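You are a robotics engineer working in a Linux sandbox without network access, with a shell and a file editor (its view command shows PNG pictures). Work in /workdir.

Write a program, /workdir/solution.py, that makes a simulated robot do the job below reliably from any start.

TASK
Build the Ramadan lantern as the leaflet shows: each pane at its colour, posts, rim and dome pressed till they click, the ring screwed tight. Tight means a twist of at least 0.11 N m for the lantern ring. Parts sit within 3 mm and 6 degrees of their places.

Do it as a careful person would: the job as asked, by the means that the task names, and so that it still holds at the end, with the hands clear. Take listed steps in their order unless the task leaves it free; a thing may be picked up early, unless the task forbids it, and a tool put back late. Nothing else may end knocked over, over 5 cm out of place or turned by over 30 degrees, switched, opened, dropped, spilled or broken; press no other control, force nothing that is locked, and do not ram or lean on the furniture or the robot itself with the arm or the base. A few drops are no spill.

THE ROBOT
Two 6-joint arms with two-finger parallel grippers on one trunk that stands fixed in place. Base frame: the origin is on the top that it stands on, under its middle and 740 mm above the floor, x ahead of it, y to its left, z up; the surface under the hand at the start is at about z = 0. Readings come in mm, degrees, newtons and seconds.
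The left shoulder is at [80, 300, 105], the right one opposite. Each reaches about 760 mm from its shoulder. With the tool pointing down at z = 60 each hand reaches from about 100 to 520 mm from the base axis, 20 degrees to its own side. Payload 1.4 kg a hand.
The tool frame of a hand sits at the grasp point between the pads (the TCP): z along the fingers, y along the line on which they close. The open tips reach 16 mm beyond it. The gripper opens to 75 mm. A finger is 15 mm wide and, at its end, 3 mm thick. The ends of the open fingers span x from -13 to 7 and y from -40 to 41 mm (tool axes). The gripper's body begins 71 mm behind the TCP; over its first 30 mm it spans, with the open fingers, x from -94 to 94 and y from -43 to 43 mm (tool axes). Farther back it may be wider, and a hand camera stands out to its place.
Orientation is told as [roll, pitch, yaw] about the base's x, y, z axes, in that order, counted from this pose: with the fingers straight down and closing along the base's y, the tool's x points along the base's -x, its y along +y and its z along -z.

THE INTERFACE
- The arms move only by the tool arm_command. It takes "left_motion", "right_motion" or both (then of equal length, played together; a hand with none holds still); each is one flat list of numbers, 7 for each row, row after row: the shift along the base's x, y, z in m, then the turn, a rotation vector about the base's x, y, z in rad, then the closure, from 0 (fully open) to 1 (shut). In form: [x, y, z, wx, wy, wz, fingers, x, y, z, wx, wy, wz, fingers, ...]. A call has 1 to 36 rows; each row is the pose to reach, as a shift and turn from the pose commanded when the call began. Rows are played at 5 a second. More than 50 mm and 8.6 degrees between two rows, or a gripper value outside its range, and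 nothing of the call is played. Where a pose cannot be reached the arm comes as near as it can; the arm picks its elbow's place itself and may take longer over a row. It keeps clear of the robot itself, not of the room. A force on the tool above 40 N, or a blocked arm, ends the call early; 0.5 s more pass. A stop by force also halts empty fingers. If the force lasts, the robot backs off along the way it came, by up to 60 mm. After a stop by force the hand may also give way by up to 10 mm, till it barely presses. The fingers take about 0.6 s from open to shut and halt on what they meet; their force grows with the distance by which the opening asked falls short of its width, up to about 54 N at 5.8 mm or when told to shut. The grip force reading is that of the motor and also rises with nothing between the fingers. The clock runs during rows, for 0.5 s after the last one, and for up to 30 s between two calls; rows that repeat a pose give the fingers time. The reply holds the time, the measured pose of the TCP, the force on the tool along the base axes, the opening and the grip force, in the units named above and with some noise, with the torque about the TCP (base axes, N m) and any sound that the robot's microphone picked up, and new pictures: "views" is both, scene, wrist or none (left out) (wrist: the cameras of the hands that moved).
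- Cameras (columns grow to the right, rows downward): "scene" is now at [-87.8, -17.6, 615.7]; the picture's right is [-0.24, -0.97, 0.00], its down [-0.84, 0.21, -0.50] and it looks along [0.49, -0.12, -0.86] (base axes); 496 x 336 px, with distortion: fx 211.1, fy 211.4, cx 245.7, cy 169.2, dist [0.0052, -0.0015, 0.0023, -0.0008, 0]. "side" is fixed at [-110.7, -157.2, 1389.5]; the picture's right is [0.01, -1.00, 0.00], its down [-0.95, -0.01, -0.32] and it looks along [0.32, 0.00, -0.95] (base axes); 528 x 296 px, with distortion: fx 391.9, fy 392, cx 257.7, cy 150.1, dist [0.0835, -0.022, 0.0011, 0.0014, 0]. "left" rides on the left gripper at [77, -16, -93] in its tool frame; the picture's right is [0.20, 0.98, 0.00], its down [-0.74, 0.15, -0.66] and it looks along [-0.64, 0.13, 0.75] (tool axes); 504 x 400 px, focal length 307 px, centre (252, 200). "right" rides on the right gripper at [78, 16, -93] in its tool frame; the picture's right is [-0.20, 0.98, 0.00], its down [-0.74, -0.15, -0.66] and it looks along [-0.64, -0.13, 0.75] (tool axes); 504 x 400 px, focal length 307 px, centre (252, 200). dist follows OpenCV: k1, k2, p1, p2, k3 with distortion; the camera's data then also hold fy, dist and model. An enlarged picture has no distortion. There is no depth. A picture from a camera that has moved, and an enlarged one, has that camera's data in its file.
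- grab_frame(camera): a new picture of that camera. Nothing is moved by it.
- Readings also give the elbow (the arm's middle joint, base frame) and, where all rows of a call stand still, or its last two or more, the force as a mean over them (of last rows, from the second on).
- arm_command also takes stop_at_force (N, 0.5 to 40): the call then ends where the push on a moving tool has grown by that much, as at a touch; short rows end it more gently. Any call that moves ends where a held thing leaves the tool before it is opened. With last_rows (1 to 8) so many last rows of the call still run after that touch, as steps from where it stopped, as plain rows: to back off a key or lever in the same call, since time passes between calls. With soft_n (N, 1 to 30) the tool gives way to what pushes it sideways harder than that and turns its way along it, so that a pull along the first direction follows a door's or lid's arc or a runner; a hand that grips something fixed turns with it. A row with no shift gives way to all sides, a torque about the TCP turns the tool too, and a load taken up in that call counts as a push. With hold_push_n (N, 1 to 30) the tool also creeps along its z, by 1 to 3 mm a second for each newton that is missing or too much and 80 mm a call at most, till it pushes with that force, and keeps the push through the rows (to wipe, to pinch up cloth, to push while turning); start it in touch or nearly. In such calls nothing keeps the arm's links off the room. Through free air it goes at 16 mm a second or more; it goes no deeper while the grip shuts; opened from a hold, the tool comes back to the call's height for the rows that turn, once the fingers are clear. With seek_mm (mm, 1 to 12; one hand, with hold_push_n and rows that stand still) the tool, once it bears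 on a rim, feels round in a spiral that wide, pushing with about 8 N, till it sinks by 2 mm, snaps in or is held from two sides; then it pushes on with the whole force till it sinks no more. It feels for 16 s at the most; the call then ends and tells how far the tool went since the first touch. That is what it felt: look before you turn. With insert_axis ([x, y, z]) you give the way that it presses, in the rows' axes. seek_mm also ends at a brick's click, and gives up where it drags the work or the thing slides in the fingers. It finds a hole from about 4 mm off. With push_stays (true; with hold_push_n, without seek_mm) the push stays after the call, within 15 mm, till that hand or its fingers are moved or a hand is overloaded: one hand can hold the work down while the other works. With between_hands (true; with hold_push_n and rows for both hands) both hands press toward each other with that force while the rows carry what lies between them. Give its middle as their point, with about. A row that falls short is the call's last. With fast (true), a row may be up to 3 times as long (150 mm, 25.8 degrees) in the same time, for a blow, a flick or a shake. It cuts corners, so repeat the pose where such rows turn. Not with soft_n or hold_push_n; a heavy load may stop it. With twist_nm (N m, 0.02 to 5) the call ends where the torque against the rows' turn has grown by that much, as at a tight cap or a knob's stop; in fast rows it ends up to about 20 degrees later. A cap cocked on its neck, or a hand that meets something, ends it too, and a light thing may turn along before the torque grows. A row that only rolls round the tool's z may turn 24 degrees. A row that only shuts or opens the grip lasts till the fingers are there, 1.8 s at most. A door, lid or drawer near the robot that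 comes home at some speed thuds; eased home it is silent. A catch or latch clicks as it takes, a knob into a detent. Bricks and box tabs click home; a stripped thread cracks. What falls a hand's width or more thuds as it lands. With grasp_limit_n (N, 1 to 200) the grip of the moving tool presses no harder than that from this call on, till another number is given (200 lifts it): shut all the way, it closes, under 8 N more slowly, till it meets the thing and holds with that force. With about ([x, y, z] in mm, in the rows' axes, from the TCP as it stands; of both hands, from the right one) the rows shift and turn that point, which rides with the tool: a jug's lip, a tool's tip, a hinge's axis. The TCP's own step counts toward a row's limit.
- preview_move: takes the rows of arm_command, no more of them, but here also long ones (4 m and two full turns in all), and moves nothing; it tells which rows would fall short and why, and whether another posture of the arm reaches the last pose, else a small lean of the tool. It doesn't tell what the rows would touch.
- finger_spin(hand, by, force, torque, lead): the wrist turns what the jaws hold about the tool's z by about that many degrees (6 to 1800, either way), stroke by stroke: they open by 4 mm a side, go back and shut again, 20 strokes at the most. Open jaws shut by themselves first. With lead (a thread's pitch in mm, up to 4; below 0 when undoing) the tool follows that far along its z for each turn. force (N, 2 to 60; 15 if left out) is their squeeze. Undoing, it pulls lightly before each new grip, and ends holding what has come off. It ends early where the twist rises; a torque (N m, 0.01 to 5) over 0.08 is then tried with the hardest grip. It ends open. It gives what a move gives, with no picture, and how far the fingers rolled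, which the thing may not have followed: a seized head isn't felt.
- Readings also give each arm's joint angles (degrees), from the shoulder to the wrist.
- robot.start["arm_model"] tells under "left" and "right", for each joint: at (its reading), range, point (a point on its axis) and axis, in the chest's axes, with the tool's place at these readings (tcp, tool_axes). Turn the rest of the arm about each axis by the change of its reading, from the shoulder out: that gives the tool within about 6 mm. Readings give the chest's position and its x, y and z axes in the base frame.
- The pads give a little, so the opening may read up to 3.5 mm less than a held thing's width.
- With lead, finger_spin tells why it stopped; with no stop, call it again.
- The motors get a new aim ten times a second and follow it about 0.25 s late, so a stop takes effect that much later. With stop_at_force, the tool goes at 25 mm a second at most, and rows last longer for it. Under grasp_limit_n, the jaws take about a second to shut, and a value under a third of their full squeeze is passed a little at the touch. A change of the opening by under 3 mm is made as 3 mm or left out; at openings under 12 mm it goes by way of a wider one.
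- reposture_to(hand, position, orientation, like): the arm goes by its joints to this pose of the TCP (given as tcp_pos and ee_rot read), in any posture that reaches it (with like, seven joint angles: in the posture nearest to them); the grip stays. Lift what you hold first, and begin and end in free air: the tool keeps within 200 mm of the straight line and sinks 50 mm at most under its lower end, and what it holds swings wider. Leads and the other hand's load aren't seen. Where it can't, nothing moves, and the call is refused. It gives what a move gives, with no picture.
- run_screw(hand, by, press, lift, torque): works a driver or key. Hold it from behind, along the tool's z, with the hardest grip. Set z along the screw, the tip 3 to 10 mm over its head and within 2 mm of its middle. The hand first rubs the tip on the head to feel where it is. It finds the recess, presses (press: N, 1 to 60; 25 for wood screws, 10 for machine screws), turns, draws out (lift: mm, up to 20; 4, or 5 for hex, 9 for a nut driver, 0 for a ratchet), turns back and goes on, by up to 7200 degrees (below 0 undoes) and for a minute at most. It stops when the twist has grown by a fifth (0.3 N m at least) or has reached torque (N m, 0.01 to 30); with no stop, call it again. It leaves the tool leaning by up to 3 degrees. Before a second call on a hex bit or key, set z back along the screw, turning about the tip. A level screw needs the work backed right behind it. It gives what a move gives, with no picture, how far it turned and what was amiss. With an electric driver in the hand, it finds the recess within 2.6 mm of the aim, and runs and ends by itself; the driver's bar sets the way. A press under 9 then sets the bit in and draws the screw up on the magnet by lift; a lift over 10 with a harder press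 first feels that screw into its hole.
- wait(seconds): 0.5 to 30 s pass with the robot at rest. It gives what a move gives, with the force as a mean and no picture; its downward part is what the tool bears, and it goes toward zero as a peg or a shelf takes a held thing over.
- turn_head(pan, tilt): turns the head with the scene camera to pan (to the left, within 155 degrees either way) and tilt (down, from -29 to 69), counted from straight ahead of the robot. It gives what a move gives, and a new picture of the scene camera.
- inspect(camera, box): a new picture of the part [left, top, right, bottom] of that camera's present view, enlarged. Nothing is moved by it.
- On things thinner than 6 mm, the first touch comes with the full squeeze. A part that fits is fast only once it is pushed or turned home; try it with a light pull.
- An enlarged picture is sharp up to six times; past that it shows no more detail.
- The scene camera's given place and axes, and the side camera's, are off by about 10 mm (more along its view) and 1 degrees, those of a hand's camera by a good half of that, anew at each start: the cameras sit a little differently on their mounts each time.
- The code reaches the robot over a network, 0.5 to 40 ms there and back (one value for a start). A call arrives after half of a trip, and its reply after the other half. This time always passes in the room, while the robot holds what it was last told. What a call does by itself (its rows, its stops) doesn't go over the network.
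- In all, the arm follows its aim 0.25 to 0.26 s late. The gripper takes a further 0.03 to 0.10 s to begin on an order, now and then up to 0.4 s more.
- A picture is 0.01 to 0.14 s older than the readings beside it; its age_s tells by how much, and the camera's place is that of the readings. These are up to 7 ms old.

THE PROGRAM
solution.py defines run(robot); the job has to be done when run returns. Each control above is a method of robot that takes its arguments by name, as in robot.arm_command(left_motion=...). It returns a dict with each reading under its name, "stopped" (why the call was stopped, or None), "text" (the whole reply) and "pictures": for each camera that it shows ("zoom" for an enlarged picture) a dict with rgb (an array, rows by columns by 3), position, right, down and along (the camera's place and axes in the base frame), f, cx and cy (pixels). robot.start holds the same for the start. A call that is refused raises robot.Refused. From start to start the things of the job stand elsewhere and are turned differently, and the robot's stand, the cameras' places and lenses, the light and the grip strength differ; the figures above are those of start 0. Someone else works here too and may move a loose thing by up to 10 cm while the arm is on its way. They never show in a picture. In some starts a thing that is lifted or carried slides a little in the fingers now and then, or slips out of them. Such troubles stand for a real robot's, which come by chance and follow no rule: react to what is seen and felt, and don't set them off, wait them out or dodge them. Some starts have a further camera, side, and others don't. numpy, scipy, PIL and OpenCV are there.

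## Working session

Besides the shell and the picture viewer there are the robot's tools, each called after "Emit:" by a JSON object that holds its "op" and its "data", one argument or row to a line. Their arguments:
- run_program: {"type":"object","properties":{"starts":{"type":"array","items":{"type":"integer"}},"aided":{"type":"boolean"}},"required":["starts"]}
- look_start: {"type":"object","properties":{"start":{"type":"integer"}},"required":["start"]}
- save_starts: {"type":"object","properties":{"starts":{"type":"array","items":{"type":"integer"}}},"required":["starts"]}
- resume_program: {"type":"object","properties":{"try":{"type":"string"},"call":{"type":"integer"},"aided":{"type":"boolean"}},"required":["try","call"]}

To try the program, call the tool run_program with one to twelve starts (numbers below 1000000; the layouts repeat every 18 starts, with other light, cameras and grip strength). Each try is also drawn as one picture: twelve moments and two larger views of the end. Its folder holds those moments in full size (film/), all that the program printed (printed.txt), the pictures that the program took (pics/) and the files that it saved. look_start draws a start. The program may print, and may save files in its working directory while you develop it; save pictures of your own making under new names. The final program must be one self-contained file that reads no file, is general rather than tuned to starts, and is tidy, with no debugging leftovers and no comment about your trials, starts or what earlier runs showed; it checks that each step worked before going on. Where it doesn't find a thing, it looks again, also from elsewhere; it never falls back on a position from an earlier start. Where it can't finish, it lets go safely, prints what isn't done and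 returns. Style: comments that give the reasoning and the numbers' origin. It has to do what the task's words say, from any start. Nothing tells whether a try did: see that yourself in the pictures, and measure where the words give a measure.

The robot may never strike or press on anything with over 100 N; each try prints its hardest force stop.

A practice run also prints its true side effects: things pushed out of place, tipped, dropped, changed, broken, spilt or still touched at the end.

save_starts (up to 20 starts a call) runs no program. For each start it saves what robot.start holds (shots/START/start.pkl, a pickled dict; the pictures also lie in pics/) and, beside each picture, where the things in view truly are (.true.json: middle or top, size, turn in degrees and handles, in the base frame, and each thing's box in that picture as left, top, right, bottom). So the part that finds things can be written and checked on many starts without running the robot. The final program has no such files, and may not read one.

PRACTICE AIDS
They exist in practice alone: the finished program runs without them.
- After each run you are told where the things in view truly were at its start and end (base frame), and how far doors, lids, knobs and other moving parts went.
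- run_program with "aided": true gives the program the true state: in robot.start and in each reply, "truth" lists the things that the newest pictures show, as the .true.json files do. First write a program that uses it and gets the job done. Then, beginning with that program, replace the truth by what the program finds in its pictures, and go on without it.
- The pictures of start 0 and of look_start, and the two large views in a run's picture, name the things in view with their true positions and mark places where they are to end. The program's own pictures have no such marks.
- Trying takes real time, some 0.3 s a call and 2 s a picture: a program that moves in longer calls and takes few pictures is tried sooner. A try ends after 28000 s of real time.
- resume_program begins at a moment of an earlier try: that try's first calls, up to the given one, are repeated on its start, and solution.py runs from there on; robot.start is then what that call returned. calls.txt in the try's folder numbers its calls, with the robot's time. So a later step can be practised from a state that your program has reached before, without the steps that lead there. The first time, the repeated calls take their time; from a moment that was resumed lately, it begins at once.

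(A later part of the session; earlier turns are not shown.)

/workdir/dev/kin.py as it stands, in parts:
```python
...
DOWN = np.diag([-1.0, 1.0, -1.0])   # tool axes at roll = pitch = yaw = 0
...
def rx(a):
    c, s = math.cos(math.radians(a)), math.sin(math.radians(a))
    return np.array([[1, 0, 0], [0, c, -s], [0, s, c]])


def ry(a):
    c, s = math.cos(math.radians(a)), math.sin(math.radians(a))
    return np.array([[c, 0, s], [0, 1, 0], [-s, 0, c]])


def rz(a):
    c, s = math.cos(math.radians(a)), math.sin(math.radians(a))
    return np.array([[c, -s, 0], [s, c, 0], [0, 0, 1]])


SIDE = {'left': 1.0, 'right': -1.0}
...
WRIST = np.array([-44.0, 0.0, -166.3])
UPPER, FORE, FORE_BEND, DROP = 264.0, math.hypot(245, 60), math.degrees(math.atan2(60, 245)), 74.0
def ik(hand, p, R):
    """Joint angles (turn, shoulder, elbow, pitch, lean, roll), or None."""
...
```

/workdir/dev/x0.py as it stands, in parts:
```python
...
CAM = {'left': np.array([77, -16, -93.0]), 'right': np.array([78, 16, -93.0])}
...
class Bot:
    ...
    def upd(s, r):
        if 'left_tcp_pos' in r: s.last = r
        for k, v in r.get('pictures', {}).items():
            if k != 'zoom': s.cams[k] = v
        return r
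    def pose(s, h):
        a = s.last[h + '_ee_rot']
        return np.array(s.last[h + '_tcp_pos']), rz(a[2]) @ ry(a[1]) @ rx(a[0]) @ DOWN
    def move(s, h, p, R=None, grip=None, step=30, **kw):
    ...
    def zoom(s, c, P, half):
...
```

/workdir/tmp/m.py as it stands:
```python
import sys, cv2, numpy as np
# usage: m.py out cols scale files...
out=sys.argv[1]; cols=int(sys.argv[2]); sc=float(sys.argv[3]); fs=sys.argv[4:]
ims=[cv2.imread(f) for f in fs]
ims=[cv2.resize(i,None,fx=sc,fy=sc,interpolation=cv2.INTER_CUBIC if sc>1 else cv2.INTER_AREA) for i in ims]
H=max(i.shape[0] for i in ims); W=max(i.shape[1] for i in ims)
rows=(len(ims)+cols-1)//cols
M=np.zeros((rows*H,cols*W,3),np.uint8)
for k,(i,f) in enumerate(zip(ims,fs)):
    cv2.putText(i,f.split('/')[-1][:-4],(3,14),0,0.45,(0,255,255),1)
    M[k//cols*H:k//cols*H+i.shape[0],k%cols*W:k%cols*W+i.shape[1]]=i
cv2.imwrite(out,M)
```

Emit:
{"op": "run_program", "data": {
  "starts": [0],
  "aided": true
}}

```text
start 0: the program ran to its end; ended at 18 s after 28 calls; force stops 0; side effects: none; picture: runs/003_start0/film.png
truly, at the start (base frame, mm): lantern base middle [305.0, -109.0, 19.0], turned -88.0 degrees; lantern candle middle [269.0, 176.0, 29.0], turned -149.0 degrees; red pane middle [491.0, 302.0, 56.0], turned -7.0 degrees; green pane middle [481.0, 223.0, 56.0], turned -7.0 degrees; blue pane middle [472.0, 143.0, 56.0], turned -7.0 degrees; red pane middle [486.0, 262.0, 56.0], turned -7.0 degrees; green pane middle [477.0, 183.0, 56.0], turned -7.0 degrees; blue pane middle [467.0, 104.0, 56.0], turned -7.0 degrees; lantern crown middle [304.0, -291.0, 6.0], turned 144.0 degrees; lantern post middle [453.0, 40.0, 54.0], turned -90.0 degrees; lantern post middle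 [453.0, 0.0, 54.0], turned -90.0 degrees; lantern post middle [453.0, -40.0, 54.0], turned -90.0 degrees; lantern post middle [453.0, -80.0, 54.0], turned -90.0 degrees; lantern post middle [453.0, -120.0, 54.0], turned -90.0 degrees; lantern post middle [453.0, -160.0, 54.0], turned -90.0 degrees; lantern rim middle [195.0, 69.0, 8.0], turned 10.0 degrees
truly, at the end (base frame, mm): lantern base middle [305.0, -109.0, 19.0], turned -88.0 degrees; lantern candle middle [269.0, 176.0, 29.0], turned -149.0 degrees; red pane middle [491.0, 302.0, 56.0], turned -7.0 degrees; green pane middle [481.0, 223.0, 56.0], turned -7.0 degrees; blue pane middle [472.0, 143.0, 56.0], turned -7.0 degrees; red pane middle [486.0, 262.0, 56.0], turned -7.0 degrees; green pane middle [477.0, 183.0, 56.0], turned -7.0 degrees; blue pane middle [467.0, 104.0, 56.0], turned -7.0 degrees; lantern crown middle [304.0, -291.0, 6.0], turned 144.0 degrees; lantern post middle [453.0, 40.0, 54.0], turned -90.0 degrees; lantern post middle [453.0, 0.0, 54.0], turned -90.0 degrees; lantern post middle [453.0, -40.0, 54.0], turned -90.0 degrees; lantern post middle [453.0, -80.0, 54.0], turned -90.0 degrees; lantern post middle [453.0, -120.0, 54.0], turned -90.0 degrees; lantern post middle [453.0, -160.0, 54.0], turned -90.0 degrees; lantern rim middle [195.0, 69.0, 8.0], turned 10.0 degrees
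right to [ 250. -250.  170.] err [ 2.2  1.1 -3. ] [0.4 0.1 0.1] F [1.2, -0.6, 0.9] w 75.0 None margin 2
right to [ 170. -120.  160.] err [-7.1 -3.   2.9] [-0.4  0.2 -0.9] F [0.1, -1.2, -0.5] w 75.0 None margin 5
right to [ 250. -250.  170.] err [ 1.4  3.3 -2.1] [-0.5 -0.9  1.3] F [-1.2, -0.1, -1.0] w 75.0 None margin 2
right to [ 240. -420.  170.] err [ 1.6 -0.1  1.4] [-0.3 -0.  -0.7] F [-1.2, 1.5, -1.5] w 75.0 None margin 2
right to [  90. -530.  165.] err [-0.4  6.9  0.4] [ 1.   0.1 -0. ] F [-0.7, 1.6, -1.1] w 75.0 None margin 3
right to [ 240. -420.  170.] err [ 2.3 -6.5 -0.3] [-0.  -0.6 -0.1] F [-2.1, 0.5, -1.8] w 75.0 None margin 2
right to [ 330. -400.  120.] err [-4.3  0.6  1.7] [ 0.2  0.6 -0.8] F [-1.3, -0.1, -0.4] w 75.0 None margin 12
right to [ 300. -250.  140.] err [ 7.1  0.6 -2.5] [ 0.5 -0.6  0.9] F [1.6, 0.2, -0.4] w 75.0 None margin 9
right to [ 290. -120.  120.] err [-5.2 -5.6  3.1] [-0.7  0.7 -0.1] F [-1.9, -1.3, -2.2] w 75.0 None margin 12
```

```bash
cd /workdir; ls runs/003_start0/pics/*.png; python3 tmp/m.py tmp/a.png 3 1 $(ls runs/003_start0/pics/*.png | sed -n 8,16p); python3 tmp/m.py tmp/b.png 3 1 $(ls runs/003_start0/pics/*.png | sed -n 17,26p)
```

```text
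runs/003_start0/pics/000_left.png
runs/003_start0/pics/000_right.png
runs/003_start0/pics/000_scene.png
runs/003_start0/pics/000_side.png
runs/003_start0/pics/003_scene.png
runs/003_start0/pics/004_right.png
runs/003_start0/pics/009_scene.png
runs/003_start0/pics/010_zoom.png
runs/003_start0/pics/011_zoom.png
runs/003_start0/pics/012_zoom.png
runs/003_start0/pics/013_zoom.png
runs/003_start0/pics/014_zoom.png
runs/003_start0/pics/015_zoom.png
runs/003_start0/pics/017_right.png
runs/003_start0/pics/018_zoom.png
runs/003_start0/pics/019_zoom.png
runs/003_start0/pics/022_right.png
runs/003_start0/pics/023_zoom.png
runs/003_start0/pics/024_zoom.png
runs/003_start0/pics/025_zoom.png
runs/003_start0/pics/026_zoom.png
runs/003_start0/pics/027_zoom.png
runs/003_start0/pics/028_zoom.png
runs/003_start0/pics/029_zoom.png
runs/003_start0/pics/030_zoom.png
```

View /workdir/tmp/a.png

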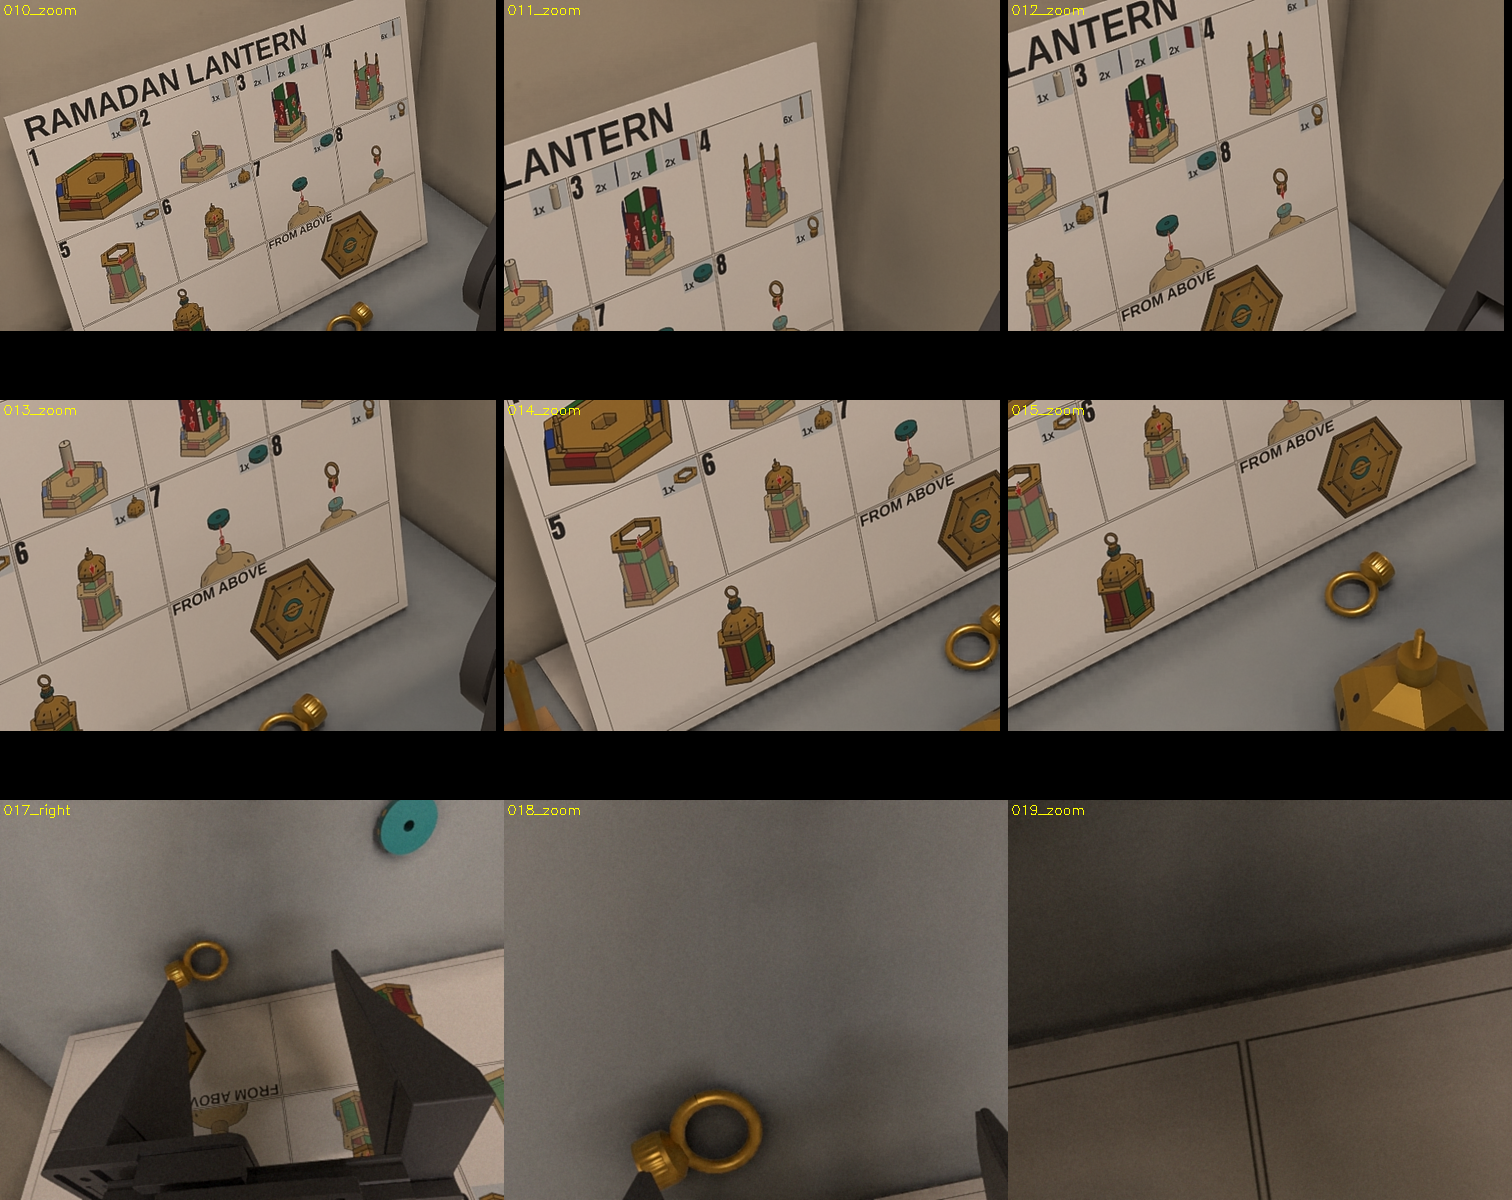

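View /workdir/tmp/b.png

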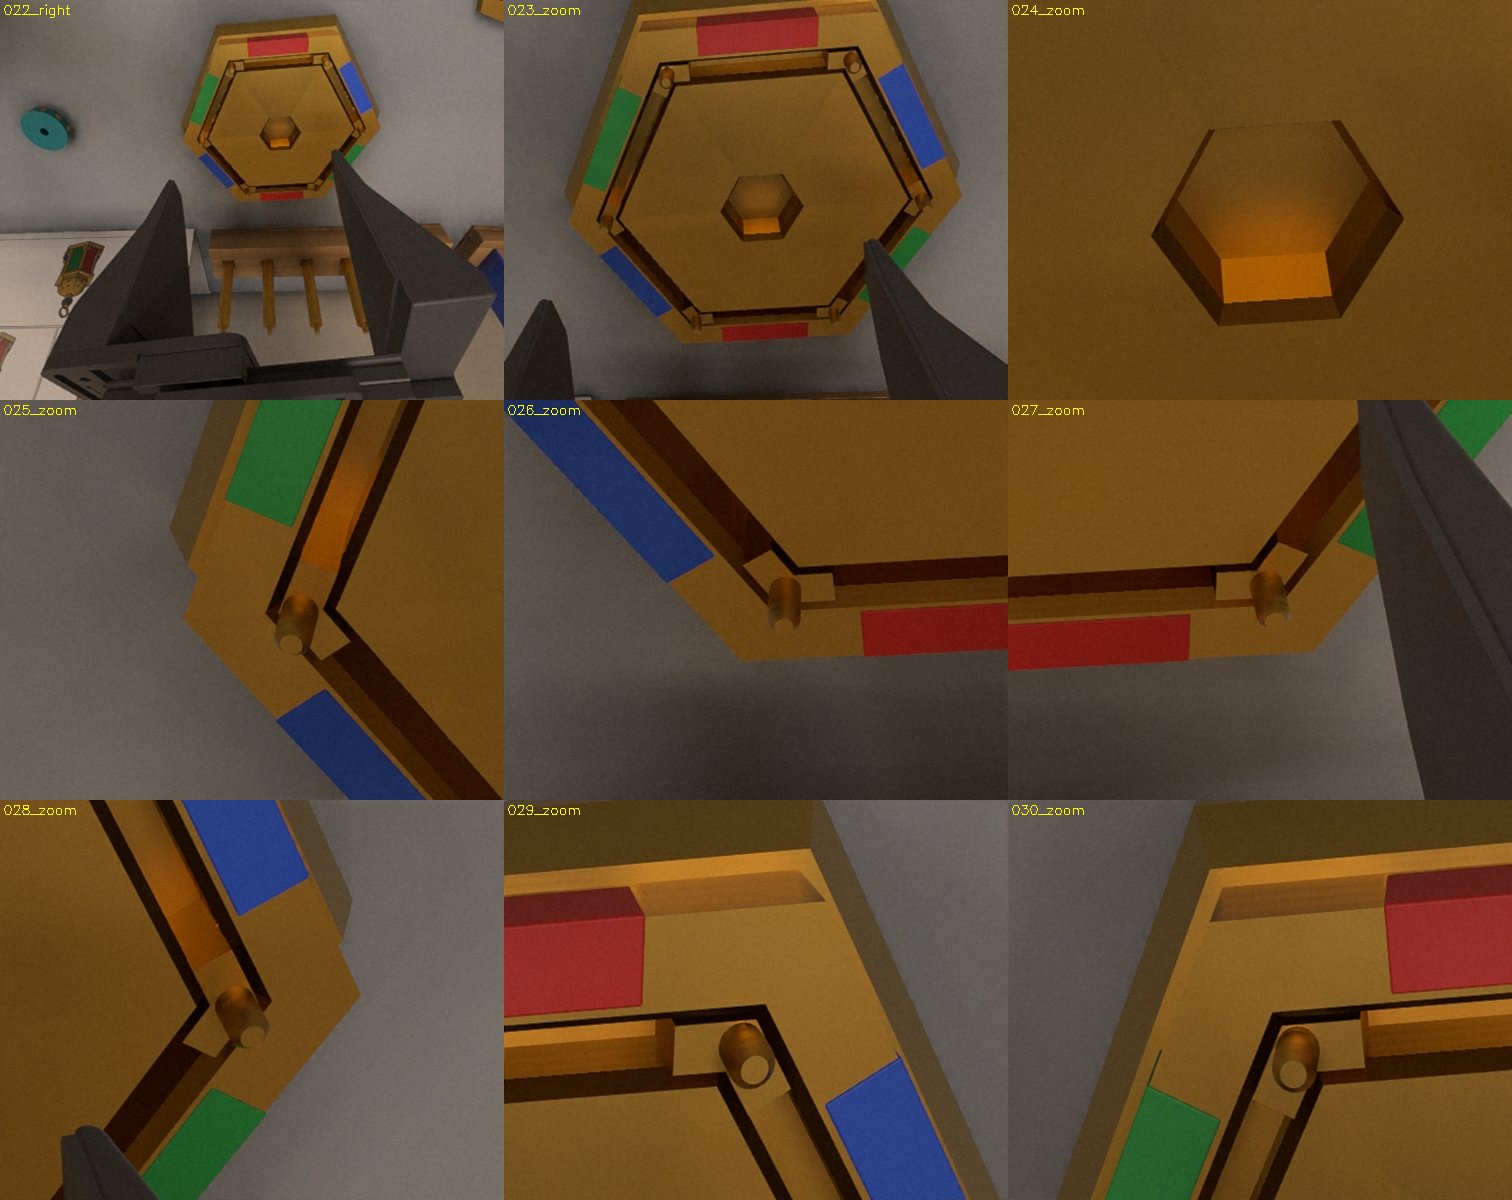

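```bash
cd /workdir; python3 tmp/m.py tmp/a.png 3 0.8 runs/003_start0/film/0[0357]*.png runs/003_start0/film/09*.png runs/003_start0/film/11*.png; python3 - <<'E'
import json,numpy as np
def ray(f,u,v,z):
    p=json.load(open(f'runs/003_start0/pics/{f}.json'))
    d=np.array(p['along'])+np.array(p['right'])*(u-p['cx'])/p['f']+np.array(p['down'])*(v-p['cy'])/p['f']
    o=np.array(p['position']); return (o+d*(z-o[2])/d[2]).round(1)
print('ring',ray('017_right',206,160,5),ray('000_right',104,196,5),ray('015_zoom',342,193,5))
print('dome tip',ray('015_zoom',413,232,90),ray('015_zoom',413,232,100),ray('000_right',140,128,15),ray('000_right',143,50,15))
print('crown',ray('017_right',408,26,12),ray('000_right',254,91,12),ray('022_right',44,131,12))
E
```

```text
ring [ 374.7 -446.9    5. ] [ 375.9 -444.5    5. ] [ 359.4 -447.     5. ]
dome tip [ 253.8 -409.8   90. ] [ 247.8 -403.4  100. ] [ 316.  -378.9   15. ] [ 267.6 -354.2   15. ]
crown [ 307.4 -299.7   12. ] [ 307.7 -292.6   12. ] [ 310.5 -281.2   12. ]
```

View /workdir/tmp/a.png

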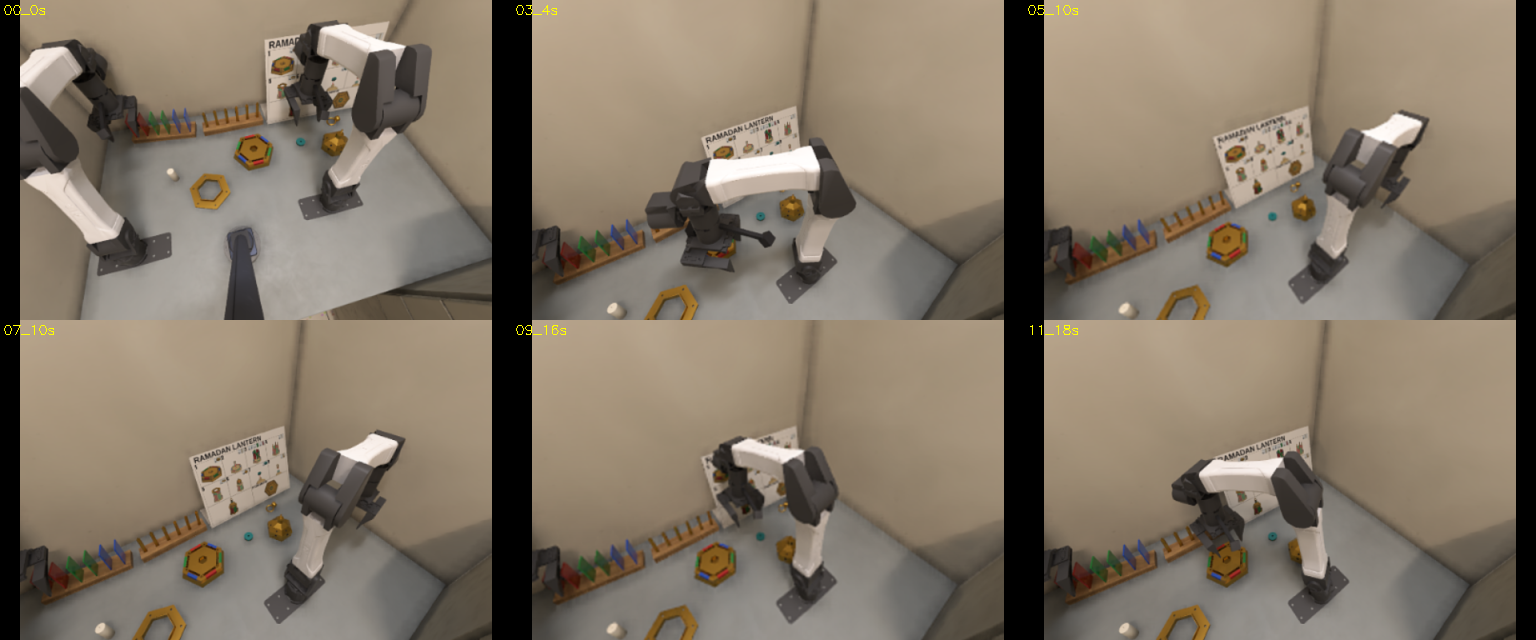

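```bash
cd /workdir; cat >> dev/kin.py <<'E'


def fk(hand, q):
    a = q[1] + q[2] + q[3] - 180
    f = math.radians(q[1] + q[2] - FORE_BEND)
    r = 20 + UPPER * math.sin(math.radians(q[1])) + FORE * math.sin(f) - DROP * math.sin(math.radians(a))
    h = UPPER * math.cos(math.radians(q[1])) + FORE * math.cos(f) - DROP * math.cos(math.radians(a))
    R = rz(q[0]) @ ry(a) @ rx(q[4]) @ rz(q[5]) @ DOWN
    w = np.array([60.0, 300.0 * SIDE[hand], 105.0]) + rz(q[0]) @ np.array([r, 0, h])
    return w - R @ WRIST, R
E
cat > dev/t2.py <<'E'

def run(robot):
    np.set_printoptions(precision=2,suppress=True,linewidth=170)
    b = Bot(robot); h='right'
    r=b.upd(robot.reposture_to(hand=h, position=[290,-130,130], orientation=[0,0,20]))
    print(r['text'])
    cmd=[np.array([290,-130,130.]), rz(20)@DOWN]
    q0=ik(h,*cmd)
    def goq(qs,tag='',**kw):
        rows=[]
        for q in qs:
            p,R=fk(h,q)
            rows+=list((p-cmd[0])/1000)+list(Rot.from_matrix(R@cmd[1].T).as_rotvec())+[0]
        r=b.upd(robot.arm_command(right_motion=[float(x) for x in rows],**kw))
        cmd[:]=p,R
        qm=ik(h,*b.pose(h))
        print(tag,'cmd',qs[-1]-q0,'meas',qm-q0,'dp',b.pose(h)[0]-p,'F',r['right_contact_force'],r['time'])
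    goq([q0],'still')
    for sgn in (1,-1,-1,1):
        for k in range(6):
            q=ik(h,*cmd)+sgn*0.4
            goq([q],'step')
    for k in range(2):
        goq([ik(h,*cmd)]*3,'still')
    for k in range(4):
        goq([q0+3*(-1)**k]*2+[q0]*1,'big')
        goq([q0]*3,'still')
    for k in range(4):
        amp=[2,1.6,1.3,1.0,0.8,0.6,0.45,0.3,0.15,0]
        goq([q0+a*(-1)**(i+k) for i,a in enumerate(amp)],'dither1')
    for k in range(4):
        amp=[2,1.6,1.3,1.0,0.8,0.6,0.45,0.3,0.15,0]
        goq([q0+a*(-1)**(i+k) for i,a in enumerate(amp) for _ in range(2)],'dither2')
E
cat dev/kin.py dev/x0.py dev/t2.py > solution.py
```

```text
(no output)
```

Emit:
{"op": "run_program", "data": {
  "starts": [0]
}}

```text
start 0: the program crashed; ended at 22 s after 29 calls; force stops 0; side effects: none; picture: runs/004_start0/film.png
truly, at the start (base frame, mm): lantern base middle [305.0, -109.0, 19.0], turned -88.0 degrees; lantern candle middle [269.0, 176.0, 29.0], turned -149.0 degrees; red pane middle [491.0, 302.0, 56.0], turned -7.0 degrees; green pane middle [481.0, 223.0, 56.0], turned -7.0 degrees; blue pane middle [472.0, 143.0, 56.0], turned -7.0 degrees; red pane middle [486.0, 262.0, 56.0], turned -7.0 degrees; green pane middle [477.0, 183.0, 56.0], turned -7.0 degrees; blue pane middle [467.0, 104.0, 56.0], turned -7.0 degrees; lantern crown middle [304.0, -291.0, 6.0], turned 144.0 degrees; lantern post middle [453.0, 40.0, 54.0], turned -90.0 degrees; lantern post middle [453.0, 0.0, 54.0], turned -90.0 degrees; lantern post middle [453.0, -40.0, 54.0], turned -90.0 degrees; lantern post middle [453.0, -80.0, 54.0], turned -90.0 degrees; lantern post middle [453.0, -120.0, 54.0], turned -90.0 degrees; lantern post middle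 [453.0, -160.0, 54.0], turned -90.0 degrees; lantern rim middle [195.0, 69.0, 8.0], turned 10.0 degrees
truly, at the end (base frame, mm): lantern base middle [305.0, -109.0, 19.0], turned -88.0 degrees; lantern candle middle [269.0, 176.0, 29.0], turned -149.0 degrees; red pane middle [491.0, 302.0, 56.0], turned -7.0 degrees; green pane middle [481.0, 223.0, 56.0], turned -7.0 degrees; blue pane middle [472.0, 143.0, 56.0], turned -7.0 degrees; red pane middle [486.0, 262.0, 56.0], turned -7.0 degrees; green pane middle [477.0, 183.0, 56.0], turned -7.0 degrees; blue pane middle [467.0, 104.0, 56.0], turned -7.0 degrees; lantern crown middle [304.0, -291.0, 6.0], turned 144.0 degrees; lantern post middle [453.0, 40.0, 54.0], turned -90.0 degrees; lantern post middle [453.0, 0.0, 54.0], turned -90.0 degrees; lantern post middle [453.0, -40.0, 54.0], turned -90.0 degrees; lantern post middle [453.0, -80.0, 54.0], turned -90.0 degrees; lantern post middle [453.0, -120.0, 54.0], turned -90.0 degrees; lantern post middle [453.0, -160.0, 54.0], turned -90.0 degrees; lantern rim middle [195.0, 69.0, 8.0], turned 10.0 degrees
 -0.7, -1.3] 11.6
step cmd [-0.8 -0.8 -0.8 -0.8 -0.8 -0.8] meas [-0.39  0.15 -0.38 -0.2  -0.32 -0.41] dp [-5.    0.46 -5.59] F [-0.3, 0.6, -0.9] 12.3
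step cmd [-1.2 -1.2 -1.2 -1.2 -1.2 -1.2] meas [-0.95 -0.09 -1.2  -0.37 -0.76 -0.84] dp [-3.77  0.25 -4.78] F [-0.7, 0.5, -0.7] 13.1
step cmd [-1.6 -1.6 -1.6 -1.6 -1.6 -1.6] meas [-1.18 -0.44 -1.84 -0.85 -1.08 -1.3 ] dp [-3.31  2.01 -4.27] F [0.1, 0.4, -0.1] 13.8
step cmd [-2. -2. -2. -2. -2. -2.] meas [-1.77 -0.8  -1.98 -1.39 -1.41 -1.69] dp [-3.11  1.24 -5.65] F [-0.1, -1.1, -1.2] 14.6
step cmd [-2.4 -2.4 -2.4 -2.4 -2.4 -2.4] meas [-2.15 -1.18 -2.31 -1.68 -1.92 -1.88] dp [-3.49  0.55 -6.14] F [-0.6, 0.3, -1.1] 15.3
step cmd [-2. -2. -2. -2. -2. -2.] meas [-2.02 -1.27 -2.31 -1.81 -1.87 -1.8 ] dp [ 0.69  0.54 -2.25] F [0.4, 0.8, 0.2] 16.0
step cmd [-1.6 -1.6 -1.6 -1.6 -1.6 -1.6] meas [-1.85 -1.23 -2.   -1.77 -1.76 -1.78] dp [ 3.09  0.01 -0.27] F [1.9, 0.7, 2.2] 16.8
step cmd [-1.2 -1.2 -1.2 -1.2 -1.2 -1.2] meas [-1.61 -1.24 -1.58 -1.68 -1.71 -1.64] dp [ 4.83 -0.75  1.42] F [1.1, -1.0, 0.4] 17.5
step cmd [-0.8 -0.8 -0.8 -0.8 -0.8 -0.8] meas [-1.08 -1.17 -1.28 -1.23 -1.33 -1.19] dp [ 4.5  -0.24  3.31] F [-0.1, -0.6, 0.2] 18.2
step cmd [-0.4 -0.4 -0.4 -0.4 -0.4 -0.4] meas [-0.89 -0.9  -1.14 -0.79 -0.65 -0.69] dp [ 5.39 -0.05  4.91] F [0.0, -0.5, 0.3] 19.0
step cmd [ 0.  0. -0. -0. -0. -0.] meas [-0.06 -0.75 -0.22 -0.4  -0.67 -0.54] dp [ 3.  -0.2  3.9] F [-0.6, 0.2, -0.2] 19.7
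still cmd [ 0.  0. -0. -0. -0.  0.] meas [-0.07 -0.64 -0.27 -0.27 -0.62 -0.42] dp [ 2.7 -0.4  3.7] F [-0.1, 0.0, -0.2] 20.8
still cmd [ 0.  0. -0. -0. -0.  0.] meas [-0.06 -0.63 -0.26 -0.29 -0.62 -0.44] dp [ 2.7 -0.3  3.6] F [-0.9, -1.1, 0.2] 22.0
Traceback (most recent call last):
  File "solution.py", line 136, in run
    goq([q0+3*(-1)**k]*2+[q0]*1,'big')
    ~~~^^^^^^^^^^^^^^^^^^^^^^^^^^^^^^^
  File "solution.py", line 124, in goq
    r=b.upd(robot.arm_command(right_motion=[float(x) for x in rows],**kw))
            ~~~~~~~~~~~~~~~~~^^^^^^^^^^^^^^^^^^^^^^^^^^^^^^^^^^^^^^^^^^^^
Refused: row 1 steps farther than a row can; nothing moved
```

```bash
cd /workdir; sed -n '1,20p' runs/004_start0/printed.txt | grep -v left_; sed -n '21,36p' runs/004_start0/printed.txt; sed -i 's/q0+3\*(-1)\*\*k\]\*2/q0+2*(-1)**k]*2/; s/amp=\[2,1.6,1.3,1.0,0.8,0.6,0.45,0.3,0.15,0\]/amp=[1.2,1.1,1.0,0.9,0.8,0.6,0.45,0.3,0.15,0]/; s/for sgn in (1,-1,-1,1):/for sgn in ():/' dev/t2.py; cat dev/kin.py dev/x0.py dev/t2.py > solution.py
```

```text
time: 1.1
right_tcp_pos: [290.5, -129.3, 130.0]
right_ee_rot: [0.9, -0.6, 20.3]
right_contact_force: [-2.3, -1.7, -1.1]
right_ft_torque: [0.02, -0.04, 0.02]
right_width: 75.0
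right_gripper_force: 0.1
right_joint angles: [34.1, 11.7, 0.0, 90.3, 77.1, 89.3, 13.8]
right_elbow: [121.1, -258.9, 364.1]
chest position: [-0.2, -0.0, 105.0]
chest axes: [[1.0, 0.0, 0.0], [0.0, 1.0, 0.0], [0.0, 0.0, 1.0]]
head pan, tilt: [-13.7, 59.9]
still cmd [0. 0. 0. 0. 0. 0.] meas [-0.21 -0.62  0.62 -0.89  0.71  0.51] dp [0.4 1.  0.1] F [-1.5, 0.0, -0.9] 1.9
step cmd [0.4 0.4 0.4 0.4 0.4 0.4] meas [-0.02 -0.09  0.44 -0.43  0.7   0.52] dp [3.33 0.72 1.5 ] F [0.0, 0.4, 0.6] 2.6
step cmd [0.8 0.8 0.8 0.8 0.8 0.8] meas [0.4  0.61 0.57 0.48 0.81 0.71] dp [ 2.98 -0.19  1.39] F [-2.5, -0.8, -0.8] 3.3
step cmd [1.2 1.2 1.2 1.2 1.2 1.2] meas [0.57 0.78 0.57 0.79 0.91 1.14] dp [ 5.73 -0.64  3.59] F [-1.0, 0.5, 0.5] 4.1
step cmd [1.6 1.6 1.6 1.6 1.6 1.6] meas [1.37 1.24 1.   1.03 0.97 1.15] dp [5.5  0.79 2.89] F [0.6, -0.1, 0.5] 4.8
step cmd [2. 2. 2. 2. 2. 2.] meas [1.72 1.63 1.62 1.56 1.38 1.73] dp [ 4.48 -0.33  2.19] F [-0.2, -0.3, -0.7] 5.5
step cmd [2.4 2.4 2.4 2.4 2.4 2.4] meas [2.1  2.17 1.87 1.87 1.99 2.17] dp [5.06 0.72 1.9 ] F [-1.6, -0.9, -0.1] 6.3
step cmd [2. 2. 2. 2. 2. 2.] meas [1.84 2.13 1.85 1.76 1.86 2.12] dp [ 2.08 -0.03 -0.41] F [-0.7, 0.5, 0.1] 7.0
step cmd [1.6 1.6 1.6 1.6 1.6 1.6] meas [1.77 2.13 1.83 1.79 1.79 1.79] dp [-2.1  -0.01 -2.81] F [-0.1, 0.5, -0.2] 7.7
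step cmd [1.2 1.2 1.2 1.2 1.2 1.2] meas [1.73 1.89 1.48 1.51 1.54 1.32] dp [-3.97  1.36 -3.61] F [1.3, 1.0, -0.1] 8.5
step cmd [0.8 0.8 0.8 0.8 0.8 0.8] meas [1.3  1.39 1.44 1.22 1.17 0.84] dp [-5.52  0.31 -4.31] F [-0.4, 0.7, -1.0] 9.2
step cmd [0.4 0.4 0.4 0.4 0.4 0.4] meas [0.98 1.23 0.6  0.86 0.77 0.43] dp [-4.37  1.72 -4.  ] F [1.4, 1.0, 0.9] 10.1
step cmd [ 0.  0. -0. -0. -0. -0.] meas [0.33 0.67 0.17 0.62 0.36 0.27] dp [-4.   0.3 -3.1] F [1.6, -0.1, -0.1] 10.9
step cmd [-0.4 -0.4 -0.4 -0.4 -0.4 -0.4] meas [ 0.07  0.21 -0.03  0.23  0.   -0.17] dp [-5.21  0.55 -3.69] F [-2.0, -0.7, -1.3] 11.6
step cmd [-0.8 -0.8 -0.8 -0.8 -0.8 -0.8] meas [-0.39  0.15 -0.38 -0.2  -0.32 -0.41] dp [-5.    0.46 -5.59] F [-0.3, 0.6, -0.9] 12.3
step cmd [-1.2 -1.2 -1.2 -1.2 -1.2 -1.2] meas [-0.95 -0.09 -1.2  -0.37 -0.76 -0.84] dp [-3.77  0.25 -4.78] F [-0.7, 0.5, -0.7] 13.1
```

Emit:
{"op": "run_program", "data": {
  "starts": [0],
  "aided": true
}}

```text
start 0: the program ran to its end; ended at 42 s after 20 calls; force stops 0; side effects: none; picture: runs/005_start0/film.png
truly, at the start (base frame, mm): lantern base middle [305.0, -109.0, 19.0], turned -88.0 degrees; lantern candle middle [269.0, 176.0, 29.0], turned -149.0 degrees; red pane middle [491.0, 302.0, 56.0], turned -7.0 degrees; green pane middle [481.0, 223.0, 56.0], turned -7.0 degrees; blue pane middle [472.0, 143.0, 56.0], turned -7.0 degrees; red pane middle [486.0, 262.0, 56.0], turned -7.0 degrees; green pane middle [477.0, 183.0, 56.0], turned -7.0 degrees; blue pane middle [467.0, 104.0, 56.0], turned -7.0 degrees; lantern crown middle [304.0, -291.0, 6.0], turned 144.0 degrees; lantern post middle [453.0, 40.0, 54.0], turned -90.0 degrees; lantern post middle [453.0, 0.0, 54.0], turned -90.0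 degrees; lantern post middle [453.0, -40.0, 54.0], turned -90.0 degrees; lantern post middle [453.0, -80.0, 54.0], turned -90.0 degrees; lantern post middle [453.0, -120.0, 54.0], turned -90.0 degrees; lantern post middle [453.0, -160.0, 54.0], turned -90.0 degrees; lantern rim middle [195.0, 69.0, 8.0], turned 10.0 degrees
truly, at the end (base frame, mm): lantern base middle [305.0, -109.0, 19.0], turned -88.0 degrees; lantern candle middle [269.0, 176.0, 29.0], turned -149.0 degrees; red pane middle [491.0, 302.0, 56.0], turned -7.0 degrees; green pane middle [481.0, 223.0, 56.0], turned -7.0 degrees; blue pane middle [472.0, 143.0, 56.0], turned -7.0 degrees; red pane middle [486.0, 262.0, 56.0], turned -7.0 degrees; green pane middle [477.0, 183.0, 56.0], turned -7.0 degrees; blue pane middle [467.0, 104.0, 56.0], turned -7.0 degrees; lantern crown middle [304.0, -291.0, 6.0], turned 144.0 degrees; lantern post middle [453.0, 40.0, 54.0], turned -90.0 degrees; lantern post middle [453.0, 0.0, 54.0], turned -90.0 degrees; lantern post middle [453.0, -40.0, 54.0], turned -90.0 degrees; lantern post middle [453.0, -80.0, 54.0], turned -90.0 degrees; lantern post middle [453.0, -120.0, 54.0], turned -90.0 degrees; lantern post middle [453.0, -160.0, 54.0], turned -90.0 degrees; lantern rim middle [195.0, 69.0, 8.0], turned 10.0 degrees

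right_ft_torque: [0.02, -0.01, -0.02]
right_width: 75.0
right_gripper_force: 0.1
right_joint angles: [34.2, 11.7, 0.0, 90.4, 76.9, 89.7, 14.0]
right_elbow: [121.1, -258.9, 364.1]
chest position: [-0.2, -0.0, 105.0]
chest axes: [[1.0, 0.0, 0.0], [0.0, 1.0, 0.0], [0.0, 0.0, 1.0]]
head pan, tilt: [-13.7, 59.9]
still cmd [0. 0. 0. 0. 0. 0.] meas [-0.02 -0.59  0.55 -0.77  0.31  0.22] dp [0.2 0.9 0.2] F [-1.1, -1.6, -0.8] 1.9
still cmd [0. 0. 0. 0. 0. 0.] meas [-0.01 -0.57  0.51 -0.74  0.31  0.21] dp [0.2 1.  0.3] F [-1.1, -0.7, -1.2] 3.0
still cmd [0. 0. 0. 0. 0. 0.] meas [-0.01 -0.57  0.51 -0.74  0.31  0.21] dp [0.2 1.  0.3] F [-1.6, -0.5, -0.5] 4.2
big cmd [0. 0. 0. 0. 0. 0.] meas [0.19 0.88 0.56 0.71 0.43 0.52] dp [-5.2 -1.4 -5.4] F [-0.6, 1.0, -1.2] 5.3
still cmd [0. 0. 0. 0. 0. 0.] meas [0.15 0.84 0.57 0.73 0.52 0.56] dp [-5.3 -1.4 -5.2] F [0.0, -1.1, -1.2] 6.4
big cmd [0. 0. 0. 0. 0. 0.] meas [-0.73 -0.54 -1.08  0.02 -0.2  -0.06] dp [ 5.8 -1.2  6.5] F [0.8, 0.3, 0.1] 7.6
still cmd [0. 0. 0. 0. 0. 0.] meas [-0.71 -0.5  -1.1   0.03 -0.3  -0.19] dp [ 5.9 -1.2  6.4] F [1.2, -0.1, -0.4] 8.7
big cmd [0. 0. 0. 0. 0. 0.] meas [0.35 0.81 0.34 0.64 0.24 0.46] dp [-4.4 -0.5 -4.4] F [0.3, 0.6, -1.3] 9.8
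still cmd [0. 0. 0. 0. 0. 0.] meas [0.33 0.84 0.26 0.67 0.33 0.57] dp [-4.3 -0.3 -4.2] F [0.1, 0.8, -0.4] 11.0
big cmd [0. 0. 0. 0. 0. 0.] meas [ 0.05 -0.33 -0.94 -0.24 -0.51 -0.54] dp [4.4 2.  4.8] F [1.2, -0.1, 0.4] 12.1
still cmd [0. 0. 0. 0. 0. 0.] meas [ 0.04 -0.3  -0.88 -0.25 -0.48 -0.54] dp [4.2 1.9 4.4] F [0.5, -0.8, 1.3] 13.2
dither1 cmd [0. 0. 0. 0. 0. 0.] meas [ 0.2   0.37 -0.13 -0.   -0.14 -0.1 ] dp [ 0.2  0.9 -1.3] F [-0.4, 0.3, 0.6] 15.8
dither1 cmd [0. 0. 0. 0. 0. 0.] meas [-0.03  0.13  0.11  0.14  0.1  -0.07] dp [-0.9 -0.4 -0.9] F [0.3, 0.9, -0.9] 18.3
dither1 cmd [0. 0. 0. 0. 0. 0.] meas [-0.02 -0.04 -0.11  0.17 -0.1   0.12] dp [ 0.  -0.6  0.7] F [-0.8, -0.5, -0.3] 20.9
dither1 cmd [0. 0. 0. 0. 0. 0.] meas [ 0.14  0.46 -0.3   0.06 -0.05 -0.14] dp [ 0.6  1.2 -1. ] F [1.5, 1.5, 0.9] 23.4
dither2 cmd [0. 0. 0. 0. 0. 0.] meas [ 0.05  0.22 -0.15  0.24 -0.02 -0.05] dp [-0.4 -0.  -0.3] F [0.0, 0.3, -1.0] 27.9
dither2 cmd [0. 0. 0. 0. 0. 0.] meas [ 0.16  0.22 -0.62  0.11 -0.07 -0.16] dp [1.4 1.8 1.3] F [1.0, 1.0, -0.2] 32.5
dither2 cmd [0. 0. 0. 0. 0. 0.] meas [-0.01 -0.25  0.38 -0.23 -0.02  0.01] dp [-0.5 -0.5 -0.4] F [1.0, 0.0, -0.1] 37.0
dither2 cmd [0. 0. 0. 0. 0. 0.] meas [-0.11  0.51 -0.02  0.14 -0.05  0.11] dp [ 0.2 -0.8 -2.2] F [-0.3, 0.8, 0.1] 41.5
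```

```bash
cd /workdir; cat >> dev/x0.py <<'E'
    def look(s, h, target, dist, az, off_vertical, **kw):
        """camera looks at target from dist, heading az, off_vertical degrees; target 24 deg off the tool axis"""
        R = rz(az) @ ry(-(off_vertical - 24)) @ DOWN
        d = rz(az) @ ry(-off_vertical) @ np.array([0, 0, -1.0])
        p = np.array(target) - d * dist - R @ CAM[h]
        return s.move(h, p, R, views='wrist', **kw)
E
cat > dev/t3.py <<'E'

def run(robot):
    np.set_printoptions(precision=2,suppress=True,linewidth=170)
    b = Bot(robot)
    b.zoom('scene',[300,-330,30],130)
    b.move('left',[330,300,165],DOWN)
    h='left'
    b.look(h,[295,138,16],230,-30,24); b.zoom(h,[295,138,16],95)
    b.look(h,[295,138,16],180,-30,60); b.zoom(h,[295,138,16],85); b.zoom(h,[295,138,16],30)
    b.move('left',[330,200,190],rz(-20)@ry(-30)@DOWN)
    b.look(h,[452,72,70],190,-20,60); b.zoom(h,[452,72,60],75); b.zoom(h,[452,92,90],20); b.zoom(h,[452,92,25],25)
    b.look(h,[485,190,70],210,-30,55); b.zoom(h,[485,190,60],85); b.zoom(h,[495,149,25],35)
    b.look(h,[337,400,30],200,20,55); b.zoom(h,[337,400,30],45)
    h='right'
    b.move('right',[280,-290,170],DOWN)
    b.look(h,[174,-211,6],250,40,20); b.zoom(h,[174,-211,6],35)
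    b.look(h,[300,-260,40],230,10,50); b.zoom(h,[300,-260,45],80)
    b.look(h,[290,-420,6],220,-30,24); b.zoom(h,[290,-420,6],45)
    b.look(h,[290,-420,6],190,-30,55); b.zoom(h,[290,-420,6],45)
E
cat dev/kin.py dev/x0.py dev/t3.py > solution.py
```

```text
(no output)
```

Emit:
{"op": "run_program", "data": {
  "starts": [12],
  "aided": true
}}

```text
start 12: the program ran to its end; ended at 18 s after 26 calls; force stops 0; side effects: none; picture: runs/006_start12/film.png
truly, at the start (base frame, mm): lantern base middle [335.0, -110.0, 19.0], turned -87.0 degrees; lantern candle middle [337.0, 400.0, 29.0], turned -149.0 degrees; red pane middle [461.0, 346.0, 56.0], turned 10.0 degrees; green pane middle [475.0, 268.0, 56.0], turned 10.0 degrees; blue pane middle [488.0, 189.0, 56.0], turned 10.0 degrees; red pane middle [468.0, 307.0, 56.0], turned 10.0 degrees; green pane middle [481.0, 228.0, 56.0], turned 10.0 degrees; blue pane middle [495.0, 149.0, 56.0], turned 10.0 degrees; lantern crown middle [174.0, -211.0, 6.0], turned -109.0 degrees; lantern post middle [452.0, 92.0, 54.0], turned -92.0 degrees; lantern post middle [451.0, 52.0, 54.0], turned -92.0 degrees; lantern post middle [449.0, 12.0, 54.0], turned -92.0 degrees; lantern post middle [448.0, -28.0, 54.0], turned -92.0 degrees; lantern post middle [447.0, -68.0, 54.0], turned -92.0 degrees; lantern post middle [445.0, -108.0, 54.0], turned -92.0 degrees; lantern rim middle [295.0, 138.0, 8.0], turned 111.0 degrees
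truly, at the end (base frame, mm): lantern base middle [335.0, -110.0, 19.0], turned -87.0 degrees; lantern candle middle [337.0, 400.0, 29.0], turned -149.0 degrees; red pane middle [461.0, 346.0, 56.0], turned 10.0 degrees; green pane middle [475.0, 268.0, 56.0], turned 10.0 degrees; blue pane middle [488.0, 189.0, 56.0], turned 10.0 degrees; red pane middle [468.0, 307.0, 56.0], turned 10.0 degrees; green pane middle [481.0, 228.0, 56.0], turned 10.0 degrees; blue pane middle [495.0, 149.0, 56.0], turned 10.0 degrees; lantern crown middle [174.0, -211.0, 6.0], turned -109.0 degrees; lantern post middle [452.0, 92.0, 54.0], turned -92.0 degrees; lantern post middle [451.0, 52.0, 54.0], turned -92.0 degrees; lantern post middle [449.0, 12.0, 54.0], turned -92.0 degrees; lantern post middle [448.0, -28.0, 54.0], turned -92.0 degrees; lantern post middle [447.0, -68.0, 54.0], turned -92.0 degrees; lantern post middle [445.0, -108.0, 54.0], turned -92.0 degrees; lantern rim middle [295.0, 138.0, 8.0], turned 111.0 degrees
left to [330. 300. 165.] err [ 4.7 -2.  -1.4] [-0.4 -0.5  0.4] F [1.7, -0.4, 1.1] w 75.1 None margin 3
left to [288.7 160.1 133.1] err [-5.1  2.7  4.1] [-0.1  0.3 -0.5] F [0.2, 0.8, 0.5] w 75.1 None margin 10
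left to [269.3 171.3  76. ] err [ 1.8 -0.8 -2.4] [0.3 0.5 0.3] F [1.7, -1.0, 1.1] w 75.1 None margin 33
left to [330. 200. 190.] err [-0.9  1.4 -2.4] [ 0.2 -0.9  0.4] F [-2.2, 0.2, -2.0] w 75.1 None margin 28
left to [412.8 103.3 135. ] err [-3.7  3.1  1.8] [ 0.4  1.1 -0.5] F [-2.7, 1.6, -0.8] w 75.1 None margin 50
left to [442.7 232.9 150.4] err [ 3.5 -3.3  3.3] [-0.3 -1.3  0.8] F [-1.5, 0.6, -0.6] w 75.1 None margin 38
left to [284.6 398.  104.7] err [ 1.6 -1.9 -2.4] [-0.6  0.7 -1.2] F [-0.8, -0.1, -0.1] w 75.1 None margin 44
right to [ 280. -290.  170.] err [ 1.2 -0.7 -4.4] [0.5 0.7 0.3] F [-0.8, -1.0, -2.1] w 75.1 None margin 2
right to [ 173.4 -232.4  142.7] err [2.9 4.8 4.6] [ 0.9 -1.1 -0.5] F [0.3, 0.1, 0.9] w 75.1 None margin 3
right to [ 238.5 -287.1  138.4] err [-5.3 -5.8  1.7] [-1.   1.1 -0.4] F [0.7, 1.0, 1.6] w 75.1 None margin 25
right to [ 272.1 -428.1  114. ] err [ 2.3  3.9 -1.5] [ 0.2 -1.5  1. ] F [-1.5, 1.3, -1.4] w 75.1 None margin 15
right to [ 246.6 -413.4   75.4] err [-0.9 -2.6 -0.3] [ 0.4  1.3 -0.9] F [2.3, -0.7, 2.0] w 75.1 None margin 34
```

```bash
cd /workdir; ls runs/006_start12/pics/*zoom.png | wc -l; python3 tmp/m.py tmp/a.png 3 1 $(ls runs/006_start12/pics/*zoom.png | sed -n 2,10p); python3 tmp/m.py tmp/b.png 3 1 $(ls runs/006_start12/pics/*zoom.png | sed -n '1p;11,15p')
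```

```text
14
```

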